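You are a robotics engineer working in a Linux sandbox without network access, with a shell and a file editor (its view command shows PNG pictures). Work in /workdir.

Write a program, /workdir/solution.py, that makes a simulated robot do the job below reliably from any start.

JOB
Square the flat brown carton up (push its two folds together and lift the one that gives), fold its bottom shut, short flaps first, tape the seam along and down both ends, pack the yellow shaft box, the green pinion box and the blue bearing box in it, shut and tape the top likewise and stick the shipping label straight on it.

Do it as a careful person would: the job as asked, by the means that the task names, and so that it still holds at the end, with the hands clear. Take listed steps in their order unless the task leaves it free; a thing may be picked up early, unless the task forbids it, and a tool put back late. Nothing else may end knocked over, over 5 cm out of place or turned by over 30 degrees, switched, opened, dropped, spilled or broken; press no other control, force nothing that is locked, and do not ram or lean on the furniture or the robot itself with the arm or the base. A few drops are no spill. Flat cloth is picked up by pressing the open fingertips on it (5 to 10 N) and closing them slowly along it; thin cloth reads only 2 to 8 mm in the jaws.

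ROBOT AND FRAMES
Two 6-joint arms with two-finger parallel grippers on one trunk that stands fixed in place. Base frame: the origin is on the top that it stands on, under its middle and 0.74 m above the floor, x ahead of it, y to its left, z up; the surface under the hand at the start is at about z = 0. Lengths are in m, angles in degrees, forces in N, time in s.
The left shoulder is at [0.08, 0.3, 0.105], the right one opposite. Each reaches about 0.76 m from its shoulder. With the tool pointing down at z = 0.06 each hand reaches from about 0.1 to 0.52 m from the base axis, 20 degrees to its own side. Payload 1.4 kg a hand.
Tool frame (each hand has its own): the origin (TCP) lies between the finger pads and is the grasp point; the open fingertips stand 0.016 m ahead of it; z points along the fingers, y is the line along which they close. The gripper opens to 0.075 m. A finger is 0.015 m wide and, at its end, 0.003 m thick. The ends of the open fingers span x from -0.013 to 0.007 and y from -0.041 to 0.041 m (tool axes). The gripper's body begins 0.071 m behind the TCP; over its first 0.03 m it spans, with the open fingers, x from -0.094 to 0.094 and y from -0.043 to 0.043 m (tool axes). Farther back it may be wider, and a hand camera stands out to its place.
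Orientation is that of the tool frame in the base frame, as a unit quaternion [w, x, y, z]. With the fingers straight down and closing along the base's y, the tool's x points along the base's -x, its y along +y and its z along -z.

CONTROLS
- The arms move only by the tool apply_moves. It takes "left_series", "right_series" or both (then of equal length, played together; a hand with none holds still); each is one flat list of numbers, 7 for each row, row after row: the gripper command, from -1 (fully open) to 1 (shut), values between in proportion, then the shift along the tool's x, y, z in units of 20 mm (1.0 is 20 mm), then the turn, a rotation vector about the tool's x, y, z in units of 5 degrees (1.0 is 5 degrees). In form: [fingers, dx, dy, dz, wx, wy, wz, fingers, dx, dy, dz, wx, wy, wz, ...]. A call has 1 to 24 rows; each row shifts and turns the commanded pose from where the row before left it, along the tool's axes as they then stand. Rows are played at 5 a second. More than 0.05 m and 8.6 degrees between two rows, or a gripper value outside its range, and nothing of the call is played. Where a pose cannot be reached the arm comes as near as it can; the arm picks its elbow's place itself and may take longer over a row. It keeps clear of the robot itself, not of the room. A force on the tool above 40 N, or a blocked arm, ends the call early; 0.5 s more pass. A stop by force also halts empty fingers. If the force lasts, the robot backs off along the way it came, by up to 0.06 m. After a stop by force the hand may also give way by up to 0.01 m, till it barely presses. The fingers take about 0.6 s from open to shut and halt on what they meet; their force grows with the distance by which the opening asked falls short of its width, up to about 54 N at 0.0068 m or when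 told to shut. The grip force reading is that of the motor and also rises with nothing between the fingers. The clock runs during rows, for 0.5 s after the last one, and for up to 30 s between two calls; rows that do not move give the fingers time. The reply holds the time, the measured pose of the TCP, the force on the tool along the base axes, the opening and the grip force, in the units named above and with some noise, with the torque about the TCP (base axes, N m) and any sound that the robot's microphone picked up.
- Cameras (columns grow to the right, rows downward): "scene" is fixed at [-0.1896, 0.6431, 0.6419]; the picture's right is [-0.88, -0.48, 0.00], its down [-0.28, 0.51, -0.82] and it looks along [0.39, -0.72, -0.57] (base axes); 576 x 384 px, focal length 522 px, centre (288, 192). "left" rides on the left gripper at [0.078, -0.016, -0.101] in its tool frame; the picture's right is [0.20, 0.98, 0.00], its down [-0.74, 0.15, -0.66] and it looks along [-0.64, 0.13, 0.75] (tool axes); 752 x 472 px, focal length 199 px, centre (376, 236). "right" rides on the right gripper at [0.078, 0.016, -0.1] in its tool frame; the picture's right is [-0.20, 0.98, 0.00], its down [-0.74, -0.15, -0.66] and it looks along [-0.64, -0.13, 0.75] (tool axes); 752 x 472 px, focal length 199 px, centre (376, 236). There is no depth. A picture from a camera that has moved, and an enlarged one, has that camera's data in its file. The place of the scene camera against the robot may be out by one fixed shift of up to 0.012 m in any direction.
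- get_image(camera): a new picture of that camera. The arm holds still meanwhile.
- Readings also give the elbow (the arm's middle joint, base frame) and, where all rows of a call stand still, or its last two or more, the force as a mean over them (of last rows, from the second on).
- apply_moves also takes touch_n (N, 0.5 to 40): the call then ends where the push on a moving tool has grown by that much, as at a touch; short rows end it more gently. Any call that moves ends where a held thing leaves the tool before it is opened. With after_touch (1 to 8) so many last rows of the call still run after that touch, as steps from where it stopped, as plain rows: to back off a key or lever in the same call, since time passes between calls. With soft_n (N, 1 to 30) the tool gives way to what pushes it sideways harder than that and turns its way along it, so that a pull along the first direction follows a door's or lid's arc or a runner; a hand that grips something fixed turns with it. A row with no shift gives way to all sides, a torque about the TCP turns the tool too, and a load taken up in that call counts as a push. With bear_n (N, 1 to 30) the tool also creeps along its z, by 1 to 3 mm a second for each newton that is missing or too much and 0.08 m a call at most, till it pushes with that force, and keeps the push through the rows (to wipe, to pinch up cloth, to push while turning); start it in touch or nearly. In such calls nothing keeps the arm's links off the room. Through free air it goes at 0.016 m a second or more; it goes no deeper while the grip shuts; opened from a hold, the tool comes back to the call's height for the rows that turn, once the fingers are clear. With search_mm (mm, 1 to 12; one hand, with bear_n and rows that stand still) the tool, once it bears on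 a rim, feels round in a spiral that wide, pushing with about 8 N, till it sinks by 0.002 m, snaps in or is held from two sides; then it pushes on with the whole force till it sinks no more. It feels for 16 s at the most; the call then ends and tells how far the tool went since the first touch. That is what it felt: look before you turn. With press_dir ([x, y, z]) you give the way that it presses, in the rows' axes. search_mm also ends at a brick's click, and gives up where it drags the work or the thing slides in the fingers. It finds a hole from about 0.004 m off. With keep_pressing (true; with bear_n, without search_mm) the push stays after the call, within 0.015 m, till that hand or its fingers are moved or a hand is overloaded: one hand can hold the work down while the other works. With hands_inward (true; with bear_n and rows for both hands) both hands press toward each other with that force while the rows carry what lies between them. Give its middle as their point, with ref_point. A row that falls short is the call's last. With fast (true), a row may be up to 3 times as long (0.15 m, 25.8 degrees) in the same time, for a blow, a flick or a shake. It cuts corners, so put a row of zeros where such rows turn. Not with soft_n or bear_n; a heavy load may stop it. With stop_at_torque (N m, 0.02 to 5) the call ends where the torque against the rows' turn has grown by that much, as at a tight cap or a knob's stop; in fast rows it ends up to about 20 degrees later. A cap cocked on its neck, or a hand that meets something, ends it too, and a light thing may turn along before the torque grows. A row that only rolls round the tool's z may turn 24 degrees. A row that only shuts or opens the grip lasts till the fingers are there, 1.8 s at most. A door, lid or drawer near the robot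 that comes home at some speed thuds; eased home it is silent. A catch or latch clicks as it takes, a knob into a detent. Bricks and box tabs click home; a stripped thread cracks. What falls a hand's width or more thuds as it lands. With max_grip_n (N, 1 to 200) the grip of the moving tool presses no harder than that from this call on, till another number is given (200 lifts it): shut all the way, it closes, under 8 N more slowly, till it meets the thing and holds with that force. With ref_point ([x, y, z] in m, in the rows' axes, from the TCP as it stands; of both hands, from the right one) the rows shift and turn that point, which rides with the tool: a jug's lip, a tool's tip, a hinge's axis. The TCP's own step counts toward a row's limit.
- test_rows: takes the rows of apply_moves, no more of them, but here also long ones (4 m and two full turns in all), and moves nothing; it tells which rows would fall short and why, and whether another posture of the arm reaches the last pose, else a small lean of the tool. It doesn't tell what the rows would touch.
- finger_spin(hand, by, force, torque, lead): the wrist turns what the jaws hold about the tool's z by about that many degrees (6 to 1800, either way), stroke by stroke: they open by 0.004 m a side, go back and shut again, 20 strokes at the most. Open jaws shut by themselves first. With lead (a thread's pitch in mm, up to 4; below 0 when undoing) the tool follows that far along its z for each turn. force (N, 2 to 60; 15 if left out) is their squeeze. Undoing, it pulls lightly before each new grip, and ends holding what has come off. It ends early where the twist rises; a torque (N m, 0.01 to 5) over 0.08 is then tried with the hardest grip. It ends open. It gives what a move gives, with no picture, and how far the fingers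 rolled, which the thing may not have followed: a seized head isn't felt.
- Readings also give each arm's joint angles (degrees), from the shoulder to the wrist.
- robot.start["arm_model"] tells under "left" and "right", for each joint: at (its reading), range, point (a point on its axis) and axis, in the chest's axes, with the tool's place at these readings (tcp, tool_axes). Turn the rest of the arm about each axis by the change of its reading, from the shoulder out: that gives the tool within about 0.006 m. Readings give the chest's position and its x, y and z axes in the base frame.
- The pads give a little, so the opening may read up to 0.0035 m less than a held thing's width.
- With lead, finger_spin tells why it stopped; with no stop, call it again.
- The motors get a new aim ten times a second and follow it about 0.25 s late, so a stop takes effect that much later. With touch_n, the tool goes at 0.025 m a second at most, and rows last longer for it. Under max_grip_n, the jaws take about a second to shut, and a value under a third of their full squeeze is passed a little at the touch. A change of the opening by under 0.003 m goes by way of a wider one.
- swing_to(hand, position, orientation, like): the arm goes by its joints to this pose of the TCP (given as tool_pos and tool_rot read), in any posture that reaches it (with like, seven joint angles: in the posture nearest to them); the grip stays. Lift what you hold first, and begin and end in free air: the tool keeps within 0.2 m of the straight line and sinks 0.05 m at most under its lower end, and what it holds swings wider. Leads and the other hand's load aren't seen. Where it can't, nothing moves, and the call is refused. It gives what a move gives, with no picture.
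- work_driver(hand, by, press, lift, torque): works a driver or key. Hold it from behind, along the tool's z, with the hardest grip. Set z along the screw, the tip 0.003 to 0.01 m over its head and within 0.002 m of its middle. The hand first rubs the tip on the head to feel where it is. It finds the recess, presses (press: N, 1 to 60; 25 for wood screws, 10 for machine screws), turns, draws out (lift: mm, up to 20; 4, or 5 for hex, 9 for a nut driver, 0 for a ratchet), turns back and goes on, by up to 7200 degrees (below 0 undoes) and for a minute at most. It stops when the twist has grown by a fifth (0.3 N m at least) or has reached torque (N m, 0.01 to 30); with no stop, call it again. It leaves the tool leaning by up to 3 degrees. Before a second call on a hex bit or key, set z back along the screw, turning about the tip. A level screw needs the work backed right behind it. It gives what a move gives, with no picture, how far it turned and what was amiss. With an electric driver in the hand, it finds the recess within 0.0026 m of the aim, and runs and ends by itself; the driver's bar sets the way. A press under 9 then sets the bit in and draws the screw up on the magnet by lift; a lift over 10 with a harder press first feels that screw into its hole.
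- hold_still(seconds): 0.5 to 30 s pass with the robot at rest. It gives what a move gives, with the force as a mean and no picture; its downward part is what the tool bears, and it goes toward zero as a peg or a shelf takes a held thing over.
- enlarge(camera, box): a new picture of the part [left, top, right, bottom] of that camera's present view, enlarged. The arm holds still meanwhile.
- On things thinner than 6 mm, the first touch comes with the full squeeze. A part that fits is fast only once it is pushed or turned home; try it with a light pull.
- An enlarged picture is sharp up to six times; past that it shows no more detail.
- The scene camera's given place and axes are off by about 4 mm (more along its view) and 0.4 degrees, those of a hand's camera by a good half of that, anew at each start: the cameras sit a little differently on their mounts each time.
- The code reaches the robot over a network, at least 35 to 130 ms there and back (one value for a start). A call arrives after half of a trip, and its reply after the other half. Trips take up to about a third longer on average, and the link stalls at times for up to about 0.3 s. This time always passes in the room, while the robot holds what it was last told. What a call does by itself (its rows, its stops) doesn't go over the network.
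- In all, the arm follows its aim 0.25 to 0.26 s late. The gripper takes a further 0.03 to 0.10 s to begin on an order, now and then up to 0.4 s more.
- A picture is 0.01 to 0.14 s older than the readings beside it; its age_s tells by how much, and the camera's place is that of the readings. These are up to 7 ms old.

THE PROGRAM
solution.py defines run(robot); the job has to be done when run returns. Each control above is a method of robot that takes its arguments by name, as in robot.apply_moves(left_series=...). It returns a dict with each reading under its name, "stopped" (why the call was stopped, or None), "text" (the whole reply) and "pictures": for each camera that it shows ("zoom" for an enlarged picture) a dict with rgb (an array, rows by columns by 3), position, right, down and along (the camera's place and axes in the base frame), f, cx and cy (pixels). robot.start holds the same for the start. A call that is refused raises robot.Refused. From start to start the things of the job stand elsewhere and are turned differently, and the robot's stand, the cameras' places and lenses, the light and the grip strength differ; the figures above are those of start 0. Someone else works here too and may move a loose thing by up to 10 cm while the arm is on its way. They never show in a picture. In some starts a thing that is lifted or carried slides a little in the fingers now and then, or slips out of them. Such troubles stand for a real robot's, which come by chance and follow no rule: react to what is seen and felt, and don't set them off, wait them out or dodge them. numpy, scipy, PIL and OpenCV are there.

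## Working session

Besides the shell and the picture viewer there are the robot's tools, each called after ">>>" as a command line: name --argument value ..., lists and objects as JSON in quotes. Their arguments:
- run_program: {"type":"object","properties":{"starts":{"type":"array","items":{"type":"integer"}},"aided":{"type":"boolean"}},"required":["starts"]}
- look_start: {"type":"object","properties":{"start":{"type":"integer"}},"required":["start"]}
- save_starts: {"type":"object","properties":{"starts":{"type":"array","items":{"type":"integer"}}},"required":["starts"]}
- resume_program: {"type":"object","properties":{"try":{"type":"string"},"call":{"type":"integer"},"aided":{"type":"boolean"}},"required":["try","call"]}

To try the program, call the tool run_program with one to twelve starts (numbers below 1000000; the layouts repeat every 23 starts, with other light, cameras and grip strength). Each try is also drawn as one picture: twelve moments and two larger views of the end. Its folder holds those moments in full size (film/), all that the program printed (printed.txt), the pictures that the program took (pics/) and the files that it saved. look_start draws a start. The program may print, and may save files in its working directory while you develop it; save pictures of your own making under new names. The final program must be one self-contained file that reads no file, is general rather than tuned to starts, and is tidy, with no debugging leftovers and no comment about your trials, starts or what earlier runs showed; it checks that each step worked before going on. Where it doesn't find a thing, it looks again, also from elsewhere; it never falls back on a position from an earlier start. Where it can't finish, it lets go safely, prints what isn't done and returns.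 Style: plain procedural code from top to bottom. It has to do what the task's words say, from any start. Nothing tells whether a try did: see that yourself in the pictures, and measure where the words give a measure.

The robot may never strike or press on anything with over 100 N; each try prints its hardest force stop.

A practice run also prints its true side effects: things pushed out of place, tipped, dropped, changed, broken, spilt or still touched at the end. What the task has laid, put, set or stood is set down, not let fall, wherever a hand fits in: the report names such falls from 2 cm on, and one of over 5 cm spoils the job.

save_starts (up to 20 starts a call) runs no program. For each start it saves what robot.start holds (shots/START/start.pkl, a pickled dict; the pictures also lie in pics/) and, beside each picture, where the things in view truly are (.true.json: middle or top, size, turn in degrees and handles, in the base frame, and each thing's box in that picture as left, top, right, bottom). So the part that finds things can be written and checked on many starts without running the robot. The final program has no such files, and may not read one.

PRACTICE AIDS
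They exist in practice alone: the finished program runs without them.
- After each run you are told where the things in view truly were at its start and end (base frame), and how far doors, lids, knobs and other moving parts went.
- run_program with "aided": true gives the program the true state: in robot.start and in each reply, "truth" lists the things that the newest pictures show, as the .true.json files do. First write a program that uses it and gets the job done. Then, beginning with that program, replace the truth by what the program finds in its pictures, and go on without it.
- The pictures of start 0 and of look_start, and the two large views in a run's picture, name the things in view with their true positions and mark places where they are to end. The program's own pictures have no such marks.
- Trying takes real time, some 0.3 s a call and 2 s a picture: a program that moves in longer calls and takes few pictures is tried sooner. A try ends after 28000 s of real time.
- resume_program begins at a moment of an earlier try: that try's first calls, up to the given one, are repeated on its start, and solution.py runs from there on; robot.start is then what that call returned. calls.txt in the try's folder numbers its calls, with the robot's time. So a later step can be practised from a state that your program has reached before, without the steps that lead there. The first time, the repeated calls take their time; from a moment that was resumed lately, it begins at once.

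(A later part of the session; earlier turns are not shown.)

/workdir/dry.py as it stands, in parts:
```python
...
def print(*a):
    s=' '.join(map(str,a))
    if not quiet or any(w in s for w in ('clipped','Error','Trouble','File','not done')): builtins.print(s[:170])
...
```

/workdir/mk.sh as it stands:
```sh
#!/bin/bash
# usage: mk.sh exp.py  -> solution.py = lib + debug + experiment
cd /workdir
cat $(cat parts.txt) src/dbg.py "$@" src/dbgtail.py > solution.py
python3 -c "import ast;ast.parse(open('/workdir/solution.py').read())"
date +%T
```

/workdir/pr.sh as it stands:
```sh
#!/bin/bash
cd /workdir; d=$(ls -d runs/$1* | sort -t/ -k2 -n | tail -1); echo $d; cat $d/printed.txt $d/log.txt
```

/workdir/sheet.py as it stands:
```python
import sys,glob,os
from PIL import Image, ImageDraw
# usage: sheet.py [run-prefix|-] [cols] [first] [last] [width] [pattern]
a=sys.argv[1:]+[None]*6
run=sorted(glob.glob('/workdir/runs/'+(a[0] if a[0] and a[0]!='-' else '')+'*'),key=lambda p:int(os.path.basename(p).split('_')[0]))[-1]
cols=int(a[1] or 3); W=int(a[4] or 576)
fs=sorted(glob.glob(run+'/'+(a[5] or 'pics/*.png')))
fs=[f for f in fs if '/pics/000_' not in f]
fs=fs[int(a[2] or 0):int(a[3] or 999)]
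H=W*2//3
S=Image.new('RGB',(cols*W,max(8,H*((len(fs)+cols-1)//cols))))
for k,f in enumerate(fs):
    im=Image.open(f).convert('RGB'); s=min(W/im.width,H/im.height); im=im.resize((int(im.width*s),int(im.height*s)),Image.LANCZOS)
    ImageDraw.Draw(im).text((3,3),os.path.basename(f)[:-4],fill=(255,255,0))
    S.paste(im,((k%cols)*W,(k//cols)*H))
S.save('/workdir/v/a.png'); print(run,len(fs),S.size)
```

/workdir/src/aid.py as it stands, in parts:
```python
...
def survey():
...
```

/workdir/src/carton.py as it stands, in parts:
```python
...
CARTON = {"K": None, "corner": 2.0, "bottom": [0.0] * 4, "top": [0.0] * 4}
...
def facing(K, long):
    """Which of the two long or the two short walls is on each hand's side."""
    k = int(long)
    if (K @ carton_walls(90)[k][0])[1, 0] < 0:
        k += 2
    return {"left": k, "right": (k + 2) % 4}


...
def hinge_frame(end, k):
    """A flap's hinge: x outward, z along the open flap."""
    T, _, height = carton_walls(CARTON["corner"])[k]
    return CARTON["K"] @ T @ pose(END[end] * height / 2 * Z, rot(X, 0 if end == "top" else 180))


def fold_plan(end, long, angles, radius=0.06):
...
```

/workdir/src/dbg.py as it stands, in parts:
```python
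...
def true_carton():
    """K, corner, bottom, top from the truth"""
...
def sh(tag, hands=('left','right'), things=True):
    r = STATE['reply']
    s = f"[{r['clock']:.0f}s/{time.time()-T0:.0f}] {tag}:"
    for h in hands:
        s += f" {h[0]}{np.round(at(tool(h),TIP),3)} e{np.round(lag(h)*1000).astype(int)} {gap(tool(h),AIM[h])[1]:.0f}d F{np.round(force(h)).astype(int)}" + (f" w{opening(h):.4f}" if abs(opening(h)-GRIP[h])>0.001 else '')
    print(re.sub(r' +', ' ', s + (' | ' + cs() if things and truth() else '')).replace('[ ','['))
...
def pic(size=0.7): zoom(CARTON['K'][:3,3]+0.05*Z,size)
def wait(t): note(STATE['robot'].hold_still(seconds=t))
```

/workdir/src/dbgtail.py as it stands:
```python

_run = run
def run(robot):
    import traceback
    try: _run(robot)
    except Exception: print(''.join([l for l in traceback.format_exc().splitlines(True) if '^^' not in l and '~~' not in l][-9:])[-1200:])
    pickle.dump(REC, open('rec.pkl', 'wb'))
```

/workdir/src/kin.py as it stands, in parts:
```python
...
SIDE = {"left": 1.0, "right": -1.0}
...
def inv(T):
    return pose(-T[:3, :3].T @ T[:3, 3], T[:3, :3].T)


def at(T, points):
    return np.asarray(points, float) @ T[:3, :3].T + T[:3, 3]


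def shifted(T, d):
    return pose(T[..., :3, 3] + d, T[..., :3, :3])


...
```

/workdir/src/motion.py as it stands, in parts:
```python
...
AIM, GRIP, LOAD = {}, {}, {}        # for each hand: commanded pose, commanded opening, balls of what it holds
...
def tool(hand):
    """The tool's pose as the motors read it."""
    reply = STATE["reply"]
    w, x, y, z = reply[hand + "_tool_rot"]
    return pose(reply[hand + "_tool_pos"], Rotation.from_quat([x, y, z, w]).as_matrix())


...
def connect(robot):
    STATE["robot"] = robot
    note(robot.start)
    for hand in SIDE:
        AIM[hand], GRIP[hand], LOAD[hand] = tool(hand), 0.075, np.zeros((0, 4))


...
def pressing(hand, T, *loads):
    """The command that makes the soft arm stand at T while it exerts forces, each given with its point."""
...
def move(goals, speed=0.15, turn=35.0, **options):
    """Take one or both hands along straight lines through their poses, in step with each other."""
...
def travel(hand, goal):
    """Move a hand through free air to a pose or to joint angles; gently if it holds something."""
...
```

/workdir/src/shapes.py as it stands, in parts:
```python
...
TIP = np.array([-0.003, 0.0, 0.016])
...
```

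```bash
cd /workdir && ./pr.sh | tail -n +12 | cut -c1-200
```

```text
   touch [0.008  0.0073] True
   touch [0.0152 0.0155] True
[95s/54] in: l[0.261 0.222 0.003] e[-2 1 -3] 2d F[0 1 0] r[0.253 -0.19 0.001] e[-3 -1 4] 0d F[0 0 0] | K[0.259 0.015 0.007] yaw89 up-y~0 c2 b[0?,0,0,0] t[0?,0,0,0]
[96s/56] 2: l[0.26 0.218 0.005] e[0 12 -8] 5d F[-1 3 -1] r[0.253 -0.191 0.001] e[-3 -1 4] 0d F[0 -1 2] | K[0.259 0.014 0.007] yaw89 up-y~0 c2 b[0?,0,0,0] t[0?,0,0,0]
[97s/58] 5: l[0.259 0.217 0.013] e[-1 18 -12] 6d F[1 6 -1] r[0.253 -0.191 0.001] e[-3 -1 4] 0d F[0 -2 3] | K[0.259 0.014 0.011] yaw89 up-y~1 c2 b[0?,0,0,0] t[0?,0,0,0]
[98s/60] 10: l[0.263 0.214 0.03 ] e[3 27 -14] 9d F[0 7 -2] r[0.253 -0.191 0.001] e[-3 -1 4] 0d F[0 -2 2] | K[0.26 0.013 0.019] yaw89 up-y~3 c2 b[0?,0,0,0] t[0?,0,0,0]
[99s/62] 20: l[0.265 0.21 0.055] e[3 31 -16] 9d F[0 10 0] r[0.253 -0.191 0.001] e[-3 -2 4] 1d F[0 -3 3] | K[0.26 0.011 0.031] yaw89 up-y~7 c2 b[0?,0,0,0] t[0?,0,0,0]
[100s/65] 32: l[0.265 0.2 0.088] e[2 39 -13] 12d F[3 11 2] r[0.253 -0.191 0.001] e[-3 -2 4] 1d F[0 -4 3] | K[0.259 0.009 0.046] yaw89 up-y~11 c2 b[0?,0,0,0] t[0?,0,0,0]
[102s/68] 45: l[0.264 0.188 0.117] e[-3 55 -11] 14d F[0 14 2] r[0.253 -0.192 0.001] e[-3 -2 4] 1d F[0 -3 3] | K[0.258 0.005 0.061] yaw89 up-y~15 c2 b[0?,0,0,0] t[0?,0,0,0]
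[103s/71] 60: l[0.258 0.175 0.14 ] e[-7 83 -14] 20d F[0 16 3] r[0.253 -0.193 0.001] e[-3 -3 4] 1d F[0 -4 4] | K[0.255 0.001 0.071] yaw90 up-y~18 c2 b[0?,0,0,0] t[0?,0,0,0]
[105s/74] 75: l[0.251 0.164 0.16 ] e[-8 107 -7] 25d F[2 17 10] r[0.253 -0.193 0.001] e[-3 -4 4] 1d F[0 -3 4] | K[0.252 -0.004 0.08 ] yaw91 up-y~21 c2 b[0?,0,0,0] t[0?,0,0,0]
[119s/101] 136: l[0.259 -0.044 0.129] e[6 45 15] 9d F[0 8 8] r[0.253 -0.2 0.001] e[-3 -11 4] 3d F[-2 -9 4] | K[0.261 -0.1 0.081] yaw87 up-y~6 c135 b[0?,0,1,0] t[0?,0,4,-1]
[121s/104] back: l[0.257 0.049 0.169] e[-4 -2 -3] 0d F[1 -3 2] r[0.255 -0.194 0.001] e[-1 -5 4] 1d F[0 -3 4] | K[0.259 -0.066 0.088] yaw89 up-y~0 c94 b[0?,0,1,0] t[0?,0,1,-1]
[123s/109] squared: | K[0.259 -0.063 0.089] yaw89 up-y~0 c93 b[0?,0,1,0] t[0?,0,1,-1]
   pair 324 256 cost 0.49 1.64 room 0.254
   settle right 0.007 0.7
[131s/122] squeeze: l[0.261 0.055 0.089] e[-2 8 -7] 3d F[0 7 0] r[0.254 -0.188 0.087] e[-2 -10 -8] 1d F[0 -10 2] | K[0.259 -0.062 0.089] yaw89 up-y~0 c92 b[0?,0,1,0] t[0?,0,1,-1]
[135s/129] half: l[0.255 0.086 0.179] e[1 8 -12] 5d F[0 6 0] r[0.251 -0.156 0.173] e[3 -9 -13] 3d F[2 -8 0] | K[0.254 -0.03 0.166] yaw89 up-y~45 c92 b[0?,0,1,0] t[0?,0,1,-1]
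[138s/136] carried: l[0.257 0.117 0.165] e[15 8 18] 6d F[0 11 7] r[0.254 -0.125 0.142] e[13 -9 2] 5d F[-2 -11 5] | K[0.267 0. 0.136] yaw87 up-z~0 c94 b[0?,0,1,0] t[0?,4,1,-4]
[140s/139] flipped: l[0.246 0.152 0.135] e[-2 -5 -2] 0d F[-1 -1 -2] r[0.248 -0.158 0.133] e[-4 -1 -4] 1d F[-1 3 -1] | K[0.263 0.001 0.137] yaw87 up-z~0 c94 b[0?,0,1,0] t[0?,2,1,-1]
   pair 382 202 cost 0.36 0.38 room 0.072
[147s/151] ready: l[0.268 0.158 0.242] e[0 -2 -1] 0d F[0 0 0] r[0.256 -0.163 0.241] e[-1 -3 -3] 1d F[3 0 1] | K[0.263 0.001 0.137] yaw87 up-z~0 c94 b[0,0,1,0] t[-0,2,1,-1?]
[148s/153] fold 0.0: l[0.266 0.129 0.243] e[-3 -2 -1] 0d F[-1 1 -2] r[0.253 -0.133 0.242] e[-4 -4 -2] 1d F[0 0 0] | K[0.263 0.001 0.137] yaw87 up-z~0 c94 b[0,0,1,0] t[-0,2,1,-1?]
[150s/156] fold 30.0: l[0.268 0.107 0.235] e[-2 11 -2] 3d F[0 4 2] r[0.253 -0.111 0.232] e[-4 -16 -5] 3d F[0 -3 1] | K[0.263 0.002 0.137] yaw87 up-z~0 c94 b[9,0,9,0] t[-0,2?,1,-1]
[151s/158] fold 60.0: l[0.27 0.106 0.209] e[0 34 -7] 8d F[1 9 5] r[0.253 -0.097 0.212] e[-3 -26 -4] 5d F[1 -8 4] | K[0.263 0.002 0.136] yaw87 up-z~0 c94 b[18,0,38,-0] t[-0,2?,1,-1]
[152s/160] fold 90.0: l[0.279 0.107 0.194] e[9 44 5] 11d F[0 13 9] r[0.259 -0.089 0.201] e[3 -28 12] 5d F[-2 -11 12] | K[0.269 0. 0.136] yaw87 up-z~0 c93 b[22,0,68,-2] t[-0,2?,1,-5]
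[153s/162] fold 120.0: l[0.297 0.105 0.189] e[27 38 28] 13d F[0 17 17] r[0.277 -0.089 0.194] e[21 -24 33] 10d F[-1 -13 18] | K[0.288 -0.001 0.133] yaw87 up-z~0 c93 b[21,0,74,-2] t[-0,2?,1,-18]
[154s/165] fold 135.0: l[0.296 0.069 0.192] e[25 -4 44] 11d F[0 4 11] r[0.271 -0.069 0.169] e[15 3 21] 6d F[1 0 3] | K[0.284 -0.039 0.135] yaw84 up-z~1 c92 b[12,0,109,-1] t[-1,2?,2,-7]
[157s/171] free: | K[0.271 -0.076 0.136] yaw86 up-z~0 c91 b[8,0,45,-1] t[-1,2?,1,-4]
[161s/178] held: l[0.266 0.078 0.141] e[-4 -2 0] 1d F[0 -1 0] r[0.26 -0.078 0.168] e[4 1 27] 4d F[0 0 20] | K[0.271 -0.099 0.145] yaw85 up-z~4 c89 b[8,0,64,-1] t[-1,6,1?,-4]
[164s/183] free: | K[0.27 -0.081 0.136] yaw84 up-z~0 c89 b[8,0,48,-1] t[-1,6?,1,-4]
[176s/200] held: l[0.267 0.077 0.141] e[-3 -3 0] 1d F[0 -1 0] r[0.258 -0.079 0.168] e[2 0 27] 4d F[0 -1 21] | K[0.268 -0.102 0.144] yaw84 up-z~4 c89 b[8,0,64,-1] t[-1,6,1?,-4]
[179s/205] free: | K[0.269 -0.084 0.136] yaw84 up-z~0 c89 b[8,0,51,-1] t[-1,6?,1,-4]
[184s/212] wait: | K[0.269 -0.084 0.136] yaw84 up-z~0 c89 b[8,0,51,-1] t[-1,6?,1,-4]
```

```bash
cd /workdir && ls runs/030_start5/film; python3 sheet.py 030 3 0 9 500 'pics/*zoom.png'; grep -n "14[0-9]\.. s" runs/030_start5/calls.txt
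```

```text
00_61s.png
01_68s.png
02_74s.png
03_86s.png
04_93s.png
05_105s.png
06_119s.png
07_135s.png
08_140s.png
09_157s.png
10_167s.png
11_185s.png
/workdir/runs/030_start5 3 (1500, 333)
88:88 140.0 s apply_moves
89:89 140.1 s get_image
90:90 140.2 s enlarge
91:91 143.0 s apply_moves
92:92 146.9 s apply_moves
93:93 148.1 s apply_moves
94:94 149.6 s apply_moves
```

View /workdir/v/a.png

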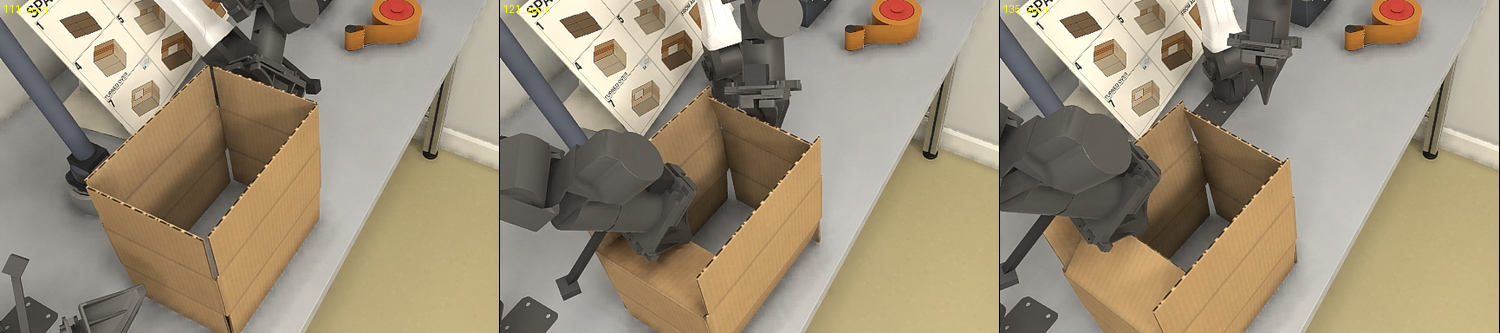

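```bash
cd /workdir && cat > exp/e11.py <<'E'
def run(robot):
    connect(robot); GRIP['left']=GRIP['right']=0.06; survey()
    ang=np.arange(0,151,15.)
    tr,out=fold_plan('bottom',0,ang,0.072)
    pr={h:np.array([pressing(h,T,(at(T,TIP),-o*np.interp(a,(0,30,90),(1,4,4.5)))) for T,o,a in zip(tr[h],out[h],ang)]) for h in SIDE}
    for h in SIDE:
        GRIP[h]=0.0; travel(h,shifted(tr[h][0],0.03*out[h][0]))
    def to(ks,P=pr): move({h:P[h][ks] for h in SIDE},0.08)
    def rel():
        s=''
        for h,k in facing(CARTON['K'],0).items():
            c=true_carton(); F=c['K']@inv(CARTON['K'])@hinge_frame('bottom',k); p=at(inv(F),at(tool(h),TIP)); s+=f" {h} r{np.hypot(p[0],p[2]):.3f} a{np.degrees(np.arctan2(-p[0],p[2])):.0f} y{p[1]:.3f}"
        print('       ',s)
    for k in range(len(ang)):
        to([k])
        if k%2==0 or k>6: sh(f'fold {ang[k]}'); rel()
    def up(): to([8,6,4,3],tr); sh('free',[])
    up()
    for t in (3,10,20):
        to([4,6,8,9,10]); wait(t); sh('held'); rel(); up()
    wait(10); sh('wait',[])
    pic()
E
./mk.sh exp/e11.py
```

```text
00:15:14
```

>>> resume_program --try "030_start5" --call 88 --aided true

```text
start 5: the program ran to its end; ended at 226 s after 29 calls; force stops 0; side effects: none; picture: runs/031_start5/film.png
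truly, at the start (base frame, m): flat brown carton middle [0.316, 0.24, 0.002], turned 101.0 degrees; yellow shaft box middle [0.191, 0.015, 0.017], turned -5.0 degrees; flat brown carton inside top [0.359, 0.249, 0.089], turned 101.0 degrees; green pinion box middle [0.181, -0.083, 0.015], turned -57.0 degrees; blue bearing box middle [0.326, -0.017, 0.01], turned 109.0 degrees; shipping label middle [0.085, 0.606, 0.075], turned 89.0 degrees; flat brown carton front bottom flap middle [0.408, 0.258, 0.002], turned to 0.0 degrees (shut 90.0, open 0.0); flat brown carton left bottom flap middle [0.411, 0.223, 0.009], turned to 0.0 degrees (shut 90.0, open 0.0); flat brown carton left wall middle [0.322, 0.206, 0.009], turned to 2.0 degrees (shut 90.0, open 0.0); flat brown carton back bottom flap middle [0.374, 0.425, 0.012], turned to 0.0 degrees (shut 90.0, open 0.0); flat brown carton back wall middle [0.282, 0.407, 0.012], turned to 178.0 degrees (shut 90.0, open 0.0); flat brown carton front top flap middle [0.224, 0.222, 0.002], turned to 0.0 degrees (shut 90.0, open 0.0); flat brown carton left top flap middle [0.234, 0.188, 0.009], turned to 0.0 degrees (shut 90.0, open 0.0); flat brown carton back top flap middle [0.19, 0.388, 0.012], turned to 0.0 degrees (shut 90.0, open 0.0); red tape gun middle [0.264, 0.67, 0.029], turned -90.0 degrees
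truly, at the end (base frame, m): flat brown carton middle [0.359, 0.006, 0.137], turned 88.0 degrees; flat brown carton inside top [0.272, 0.009, 0.181], turned 88.0 degrees; shipping label middle [0.085, 0.606, 0.075], turned 89.0 degrees; flat brown carton right bottom flap middle [0.276, 0.088, 0.184], turned to 88.4 degrees (shut 90.0, open 0.0); flat brown carton left bottom flap middle [0.269, -0.07, 0.186], turned to 86.6 degrees (shut 90.0, open 0.0); flat brown carton right wall middle [0.277, 0.131, 0.137], turned to 90.3 degrees (shut 90.0, open 0.0); flat brown carton left wall middle [0.267, -0.113, 0.137], turned to 90.3 degrees (shut 90.0, open 0.0); flat brown carton back bottom flap middle [0.185, 0.012, 0.23], turned to -0.1 degrees (shut 90.0, open 0.0); flat brown carton front bottom flap middle [0.359, 0.006, 0.23], turned to -0.4 degrees (shut 90.0, open 0.0); flat brown carton back wall middle [0.185, 0.012, 0.137], turned to 89.7 degrees (shut 90.0, open 0.0); flat brown carton right top flap middle [0.278, 0.131, 0.047], turned to -0.0 degrees (shut 90.0, open 0.0); flat brown carton left top flap middle [0.267, -0.112, 0.047], turned to 1.2 degrees (shut 90.0, open 0.0); flat brown carton back top flap middle [0.185, 0.012, 0.043], turned to -0.5 degrees (shut 90.0, open 0.0); flat brown carton front top flap middle [0.358, 0.006, 0.043], turned to 1.6 degrees (shut 90.0, open 0.0)
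truly, parts that move: flat brown carton front bottom flap turns from 90 (shut) to 0 (open) degrees: 0 at the start, -0.4 to 0.5 on the way, -0.4 at the end; flat brown carton left bottom flap turns from 90 (shut) to 0 (open) degrees: 0 at the start, 0 to 148.1 on the way, 86.6 at the end; flat brown carton left wall turns from 90 (shut) to 0 (open) degrees: 2 at the start, 2 to 135 on the way, 90.3 at the end; flat brown carton back bottom flap turns from 90 (shut) to 0 (open) degrees: 0 at the start, -0.1 to 0 on the way, -0.1 at the end; flat brown carton back wall turns from 90 (shut) to 0 (open) degrees: 178 at the start, 45 to 178 on the way, 89.7 at the end; flat brown carton front top flap turns from 90 (shut) to 0 (open) degrees: 0 at the start, 0 to 7.7 on the way, 1.6 at the end; flat brown carton left top flap turns from 90 (shut) to 0 (open) degrees: 0 at the start, 0 to 3.9 on the way, 1.2 at the end; flat brown carton back top flap turns from 90 (shut) to 0 (open) degrees: 0 at the start, -6.5 to 0 on the way, -0.5 at the end
```

```bash
cd /workdir && ./pr.sh | cut -c1-200
```

```text
runs/031_start5
   pair 376 153 cost 0.96 0.91 room 0.027
[148s/151] fold 0.0: l[0.27 0.129 0.258] e[0 1 1] 1d F[0 0 1] r[0.256 -0.128 0.259] e[-2 -1 1] 0d F[-1 -1 -1] | K[0.263 0.001 0.137] yaw87 up-z~0 c94 b[0,0,1,0] t[-0,2,1,-1]
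         left r0.075 a-5 y-0.001 right r0.075 a-6 y-0.001
[150s/156] fold 30.0: l[0.268 0.1 0.246] e[-1 21 -2] 4d F[-2 5 -2] r[0.253 -0.097 0.246] e[-2 -21 -2] 4d F[0 -4 3] | K[0.263 0.003 0.137] yaw87 up-z~0 c92 b[15,0,18,0] t[-0,1,1,-1]
         left r0.068 a22 y0.002 right r0.066 a19 y-0.004
[152s/160] fold 60.0: l[0.266 0.073 0.221] e[1 14 9] 2d F[0 2 6] r[0.253 -0.064 0.222] e[3 -7 10] 2d F[1 -1 6] | K[0.264 0.004 0.136] yaw87 up-z~0 c92 b[55,0,56,0] t[-0,2,1,-1]
         left r0.065 a54 y0.005 right r0.067 a55 y-0.003
[154s/165] fold 90.0: l[0.267 0.062 0.189] e[6 1 18] 3d F[-1 2 6] r[0.255 -0.056 0.188] e[9 5 16] 4d F[-2 -1 2] | K[0.265 0.003 0.136] yaw87 up-z~0 c92 b[107,-0,98,-0] t[-0,3,1,-2]
         left r0.063 a84 y0.005 right r0.063 a86 y-0.003
[155s/167] fold 105.0: l[0.268 0.056 0.167] e[8 -13 15] 5d F[1 -3 3] r[0.256 -0.054 0.17 ] e[10 14 18] 5d F[1 2 3] | K[0.264 0.003 0.136] yaw87 up-z~0 c92 b[129,-0,116,-0] t[-0,2,1,-1]
         left r0.071 a104 y0.003 right r0.065 a102 y-0.000
[156s/169] fold 120.0: l[0.264 0.063 0.149] e[5 -15 14] 4d F[1 -3 4] r[0.253 -0.061 0.149] e[8 17 15] 5d F[1 3 4] | K[0.264 0.003 0.137] yaw87 up-z~0 c92 b[145,-0,137,-0] t[-0,2,1,-1]
         left r0.071 a119 y0.007 right r0.067 a121 y-0.003
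[157s/172] fold 135.0: l[0.266 0.067 0.144] e[6 -24 24] 7d F[0 -5 6] r[0.255 -0.069 0.14 ] e[9 20 20] 6d F[-1 4 6] | K[0.265 0.004 0.136] yaw87 up-z~0 c92 b[149,-0,148,-0] t[-0,2,1,-1]
         left r0.071 a124 y0.006 right r0.065 a132 y-0.003
[158s/174] fold 150.0: l[0.271 0.065 0.146] e[11 -38 37] 11d F[-2 -8 9] r[0.261 -0.067 0.143] e[14 36 34] 11d F[0 7 9] | K[0.27 0.003 0.136] yaw87 up-z~0 c92 b[146,-0,144,-0] t[-0,6,1,-5]
         left r0.071 a122 y0.007 right r0.066 a128 y-0.002
[162s/180] free: | K[0.264 0.005 0.137] yaw87 up-z~0 c92 b[83,-0,81,-0] t[-0,2,1,-0]
[168s/193] held: l[0.272 0.066 0.145] e[12 -37 36] 11d F[-2 -7 9] r[0.263 -0.067 0.143] e[16 36 34] 11d F[-1 6 8] | K[0.273 0.005 0.136] yaw87 up-z~0 c92 b[147,-0,144,-0] t[-0,7,1,-6]
         left r0.071 a122 y0.009 right r0.064 a128 y-0.003
[171s/200] free: | K[0.268 0.007 0.137] yaw87 up-z~0 c92 b[87,-0,85,-0] t[-0,2,1,-0]
[185s/225] held: l[0.272 0.068 0.146] e[12 -35 37] 12d F[-2 -7 9] r[0.262 -0.066 0.145] e[14 37 36] 11d F[-1 6 7] | K[0.277 0.006 0.136] yaw87 up-z~0 c92 b[146,-0,144,-0] t[-0,8,1,-6]
         left r0.071 a122 y0.012 right r0.062 a127 y-0.008
[188s/232] free: | K[0.27 0.008 0.137] yaw87 up-z~0 c91 b[88,-0,86,-0] t[-0,2,1,-0]
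[212s/277] held: l[0.272 0.068 0.144] e[12 -35 35] 11d F[-2 -7 8] r[0.263 -0.064 0.145] e[16 39 36] 12d F[-1 6 8] | K[0.279 0.008 0.136] yaw87 up-z~0 c91 b[147,-0,143,-0] t[-0,7,1,-6]
         left r0.072 a123 y0.014 right r0.063 a127 y-0.009
[215s/284] free: | K[0.272 0.009 0.137] yaw88 up-z~0 c90 b[88,-0,87,-0] t[-0,2,1,-0]
[226s/297] wait: | K[0.272 0.009 0.137] yaw88 up-z~0 c90 b[88,-0,87,-0] t[-0,2,1,-0]
```

```bash
cd /workdir && wc -l src/*.py exp/*.py
```

```text
   35 src/aid.py
   78 src/carton.py
   98 src/dbg.py
    7 src/dbgtail.py
  161 src/kin.py
  337 src/motion.py
   33 src/pictures.py
  112 src/shapes.py
  158 src/steps.py
   16 exp/e1.py
   20 exp/e10.py
   22 exp/e11.py
   48 exp/e2.py
   25 exp/e3.py
   27 exp/e4.py
   24 exp/e5.py
   15 exp/e6.py
   20 exp/e7.py
   20 exp/e8.py
   18 exp/e9.py
 1274 total
```

```bash
cd /workdir && cat src/kin.py src/shapes.py
```

```text
import re

import cv2
import numpy as np
from scipy.optimize import least_squares
from scipy.sparse.csgraph import dijkstra
from scipy.spatial.transform import Rotation

X, Y, Z = np.eye(3)
SIDE = {"left": 1.0, "right": -1.0}
OTHER = {"left": "right", "right": "left"}


class Trouble(Exception):
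    """A step did not work."""


# ---------------------------------------------------------------- poses

def unit(v):
    v = np.asarray(v, float)
    return v / np.maximum(np.linalg.norm(v, axis=-1, keepdims=True), 1e-12)


def rot(axis, degrees):
    """Rotation matrix, or one for each of several angles."""
    x, y, z = unit(axis)
    skew = np.array([[0, -z, y], [z, 0, -x], [-y, x, 0]])
    angle = np.radians(np.asarray(degrees, float))[..., None, None]
    return np.eye(3) + np.sin(angle) * skew + (1 - np.cos(angle)) * (skew @ skew)


def rotvec(R):
    return Rotation.from_matrix(R).as_rotvec()


def turned_by(vector):
    return cv2.Rodrigues(np.asarray(vector, float))[0]


def pose(p=(0, 0, 0), R=np.eye(3)):
    p = np.asarray(p, float)
    T = np.zeros(np.broadcast_shapes(p.shape[:-1], R.shape[:-2]) + (4, 4))
    T[..., :3, :3], T[..., :3, 3], T[..., 3, 3] = R, p, 1
    return T


def inv(T):
    return pose(-T[:3, :3].T @ T[:3, 3], T[:3, :3].T)


def at(T, points):
    return np.asarray(points, float) @ T[:3, :3].T + T[:3, 3]


def shifted(T, d):
    return pose(T[..., :3, 3] + d, T[..., :3, :3])


def about(point, axis, degrees):
    R = rot(axis, degrees)
    return pose(point - R @ point, R)


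def frame(z, y):
    """Axes with z as given and y as nearly as possible as given."""
    z = unit(z)
    x = unit(np.cross(y, z))
    return np.stack([x, np.cross(z, x), z], -1)


def blend(A, B, s):
    return pose(A[:3, 3] + s * (B[:3, 3] - A[:3, 3]), A[:3, :3] @ turned_by(s * rotvec(A[:3, :3].T @ B[:3, :3])))


def gap(A, B):
    """Distance (m) and angle (degrees) between two poses."""
    c = (np.trace(A[:3, :3].T @ B[:3, :3]) - 1) / 2
    return np.linalg.norm(A[:3, 3] - B[:3, 3]), np.degrees(np.arccos(np.clip(c, -1, 1)))


def sin(degrees):
    return np.sin(np.radians(degrees))


def cos(degrees):
    return np.cos(np.radians(degrees))


def heading(degrees):
    return np.stack([cos(degrees), sin(degrees), np.zeros_like(degrees, float)], -1)


def bearing(v):
    return np.degrees(np.arctan2(v[1], v[0]))


def wrap(degrees, period=360.0):
    return (degrees + period / 2) % period - period / 2


def flat_pose(x, y, yaw, z=0.0):
    return pose((x, y, z), rot(Z, yaw))


def pointing(toward, tilt, roll):
    """Tool axes: fingers down, then tilted toward a heading, then rolled."""
    return rot(Z, toward) @ rot(Y, 180 - np.asarray(tilt)) @ rot(Z, -np.asarray(roll))


def grid(*values):
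    return [v.ravel() for v in np.meshgrid(*values, indexing="ij")]


# ---------------------------------------------------------------- arm kinematics

UPPER_ARM, FOREARM, WRIST = 0.264, np.array([0.245, 0.06]), 0.074
TCP_FROM_WRIST = np.array([0.044, 0.0, 0.1663])


def arm_base(hand):
    return np.array([0.06, 0.3 * SIDE[hand], 0.105])


def joint_limits(hand):
    yaw = (-173, 148) if hand == "left" else (-148, 173)
    return np.array([yaw, (-88, 118), (2, 175), (-88, 88), (-88, 88), (-118, 118)], float).T


def forward(hand, q):
    """Tool pose, and the shoulder, elbow and two wrist points, at joint angles q."""
    q = np.moveaxis(np.asarray(q, float), -1, 0)
    R = rot(Z, q[0])
    shoulder = arm_base(hand) + 0.02 * R[..., 0]
    elbow = shoulder + UPPER_ARM * (R @ rot(Y, q[1]))[..., 2]
    wrist = elbow + R @ rot(Y, q[1] + q[2]) @ [-FOREARM[1], 0, FOREARM[0]]
    R = R @ rot(Y, q[1] + q[2] + q[3])
    centre = wrist + WRIST * R[..., 2]
    R = R @ rot(X, -q[4]) @ rot(Z, -q[5])
    return pose(centre + R @ TCP_FROM_WRIST, R), (shoulder, elbow, wrist, centre)


def inverse(hand, T):
    """Joint angles for a tool pose, and the degrees left to the nearest limit (below 0: out of reach)."""
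    T = np.asarray(T)
    x, y, z = (T[..., :3, k] for k in range(3))
    w = T[..., :3, 3] - T[..., :3, :3] @ TCP_FROM_WRIST - arm_base(hand)
    yaw, out = np.degrees(np.arctan2(w[..., 1], w[..., 0])), np.hypot(w[..., 0], w[..., 1])
    pitch = (np.degrees(np.arctan2(np.sum(z * heading(yaw), -1), z[..., 2])) + 45) % 360 - 45
    swing = np.degrees(np.arcsin(np.clip(np.sum(z * heading(yaw + 90), -1), -1, 1)))
    unrolled = cos(pitch)[..., None] * heading(yaw) - sin(pitch)[..., None] * Z
    roll = np.degrees(np.arctan2(np.sum(unrolled * y, -1), np.sum(unrolled * x, -1)))
    r, h = out - 0.02 - WRIST * sin(pitch), w[..., 2] - WRIST * cos(pitch)
    fore = np.hypot(*FOREARM)
    stretch = (r ** 2 + h ** 2 - UPPER_ARM ** 2 - fore ** 2) / (2 * UPPER_ARM * fore)
    bend = np.degrees(np.arccos(np.clip(stretch, -1, 1)))
    lift = np.degrees(np.arctan2(r, h) - np.arctan2(fore * sin(bend), UPPER_ARM + fore * cos(bend)))
    elbow = bend + np.degrees(np.arctan2(FOREARM[1], FOREARM[0]))
    q = np.stack([yaw, lift, elbow, pitch - lift - elbow, swing, roll], -1)
    low, high = joint_limits(hand)
    return q, np.minimum.reduce([np.min(q - low, -1), np.min(high - q, -1), (0.99 - stretch) * 100, (out - 0.05) * 300])


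# ---------------------------------------------------------------- shapes: balls for the robot, blocks for the rest

TIP = np.array([-0.003, 0.0, 0.016])
MAST = np.array([(-0.26 * z, 0, z, 0.055 if z < 0.1 else 0.03) for z in np.arange(0.02, 0.7, 0.04)])


def string_of(a, b, radius, count):
    points = np.linspace(a, b, count, axis=-2)
    return np.concatenate([points, np.full_like(points[..., :1], radius)], -1)


def finger_balls(width):
    """Balls (x, y, z, radius) that fill the fingers, in the tool's frame."""
    balls = []
    for z, back in ((0.013, -0.010), (0.003, -0.016), (-0.009, -0.024), (-0.022, -0.032), (-0.037, -0.045), (-0.056, -0.084)):
        radius = 0.0015 + 0.15 * (0.016 - z)
        front = 0.005 - radius
        for y in (width / 2 + radius, -width / 2 - radius):
            balls.append(string_of((front, y, z), (back, y, z), radius, 2 + int((front - back) / 0.022)))
    return np.vstack(balls)


def palm_balls(hand):
    """Balls that fill the gripper's body and its camera, in the tool's frame."""
    camera = np.array([0.086, -0.017 * SIDE[hand], -0.11])
    parts = [string_of((-0.044, 0, -0.11), (-0.044, 0, -0.175), 0.032, 3),
             string_of((0, 0, -0.122), camera, 0.008, 6)[:-1], [(*camera, 0.014)]]
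    return np.vstack(parts + [string_of((x, -0.032, -0.08), (x, 0.032, -0.08), 0.016, 3) for x in (-0.076, -0.044, -0.012)])


def arm_balls(hand, q, gripper):
    """The given balls of the gripper followed by the arm's, in the base frame."""
    T, (shoulder, elbow, wrist, centre) = forward(hand, q)
    across = heading(np.asarray(q, float)[..., 0] + 90)
    outward = np.cross(centre - wrist, across) / WRIST
    up = np.cross(unit(wrist - elbow), across)
    points = gripper[:, :3] @ np.swapaxes(T[..., :3, :3], -1, -2) + T[..., None, :3, 3]
    return np.concatenate([np.concatenate([points, np.broadcast_to(gripper[:, 3:], points[..., :1].shape)], -1),
                           string_of(centre + 0.035 * outward, centre + 0.066 * outward, 0.034, 2),
                           string_of(wrist, (wrist + centre) / 2 + 0.015 * outward, 0.043, 2),
                           string_of(elbow + 0.045 * up + 0.22 * (wrist - elbow), wrist, 0.036, 6),
                           string_of(elbow, elbow, 0.05, 1), string_of(elbow, shoulder, 0.038, 7)], -2)


def block(T, size):
    return T, np.asarray(size, float) / 2


def off_blocks(balls, blocks):
    """The least distance between a set of balls (or each of many sets) and some blocks."""
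    least = np.full(balls.shape[:-2], 1.0)
    for T, half in blocks:
        beyond = np.abs((balls[..., :3] - T[:3, 3]) @ T[:3, :3]) - half
        x, y, z = beyond[..., 0], beyond[..., 1], beyond[..., 2]
        outside = np.sqrt(np.maximum(x, 0) ** 2 + np.maximum(y, 0) ** 2 + np.maximum(z, 0) ** 2)
        least = np.minimum(least, np.min(outside + np.minimum(np.maximum(np.maximum(x, y), z), 0) - balls[..., 3], -1))
    return least


def off_balls(balls, others):
    squares = (np.sum(balls[..., :3] ** 2, -1)[..., :, None] + np.sum(others[..., :3] ** 2, -1)[..., None, :]
               - 2 * balls[..., :3] @ np.swapaxes(others[..., :3], -1, -2))
    return np.min(np.sqrt(np.maximum(squares, 0)) - balls[..., :, None, 3] - others[..., None, :, 3], (-1, -2))


def off_table(balls):
    return np.min(balls[..., 2] - balls[..., 3], -1)


# ---------------------------------------------------------------- the carton
# Its frame lies in its middle: x along the long walls, z from the bottom to the top. Walls and flaps are
# numbered round z, beginning with the short wall at +x. A flap is open at 0 degrees and shut at 90.

LENGTH, WIDTH, HEIGHT, CARD, FLAP = 0.24, 0.17, 0.102, 0.004, 0.086


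def carton_walls(corner):
    """For each wall its frame (x outward, z toward the top), length and height, at a corner angle (90 is square)."""
    slant = heading(-corner) * WIDTH / 2
    walls = []
    for k, (middle, outward) in enumerate(((X * LENGTH / 2, 90 - corner), (-slant, 90), (-X * LENGTH / 2, 270 - corner), (slant, 270))):
        T = pose(middle + heading(outward) * CARD / 2, rot(Z, outward))
        walls.append((T, LENGTH, HEIGHT) if k % 2 else (T, WIDTH, HEIGHT - 2 * CARD))
    return walls


def carton_blocks(K, corner=90.0, bottom=(0, 0, 0, 0), top=(0, 0, 0, 0)):
    """The four walls, the four bottom flaps and the four top flaps."""
    walls = carton_walls(corner)
    blocks = [block(K @ T, (CARD, length, height)) for T, length, height in walls]
    for end, angles in ((-1, bottom), (1, top)):
        for (T, length, height), angle in zip(walls, angles):
            hinge = K @ T @ pose(end * height / 2 * Z, rot(Y, -end * angle))
            blocks.append(block(hinge @ pose(end * FLAP / 2 * Z), (CARD, length - 0.006, FLAP)))
    return blocks


# ---------------------------------------------------------------- the tape gun
# Its frame lies in the roller's middle: x along the handle toward the roller, z up as it lies on the table.

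ROLLER, ROLL, HUB, GUN_LEVEL = 0.012, 0.053, 0.036, 0.029
ROLL_MIDDLE, HANDLE_ROOT, HANDLE_END = np.array([[-0.1025, 0.0595, 0], [-0.1615, 0.0335, 0], [-0.295, 0.0335, 0]])
GUN_HOLD = pose((-0.1795, 0.0335, -0.007), frame(-Z, -Y))
GUN_BALLS = np.vstack([string_of(-0.017 * Z, 0.017 * Z, ROLLER, 3), string_of(HANDLE_ROOT, HANDLE_END + 0.015 * X, 0.018, 5),
                       string_of((-0.03, 0.018, 0), (-0.05, 0.035, 0), 0.024, 2),
                       [(*(ROLL_MIDDLE + 0.028 * heading(a)), 0.03) for a in range(0, 360, 60)]])


def carried(T, balls):
    return np.column_stack([at(T, balls[:, :3]), balls[:, 3]])
```

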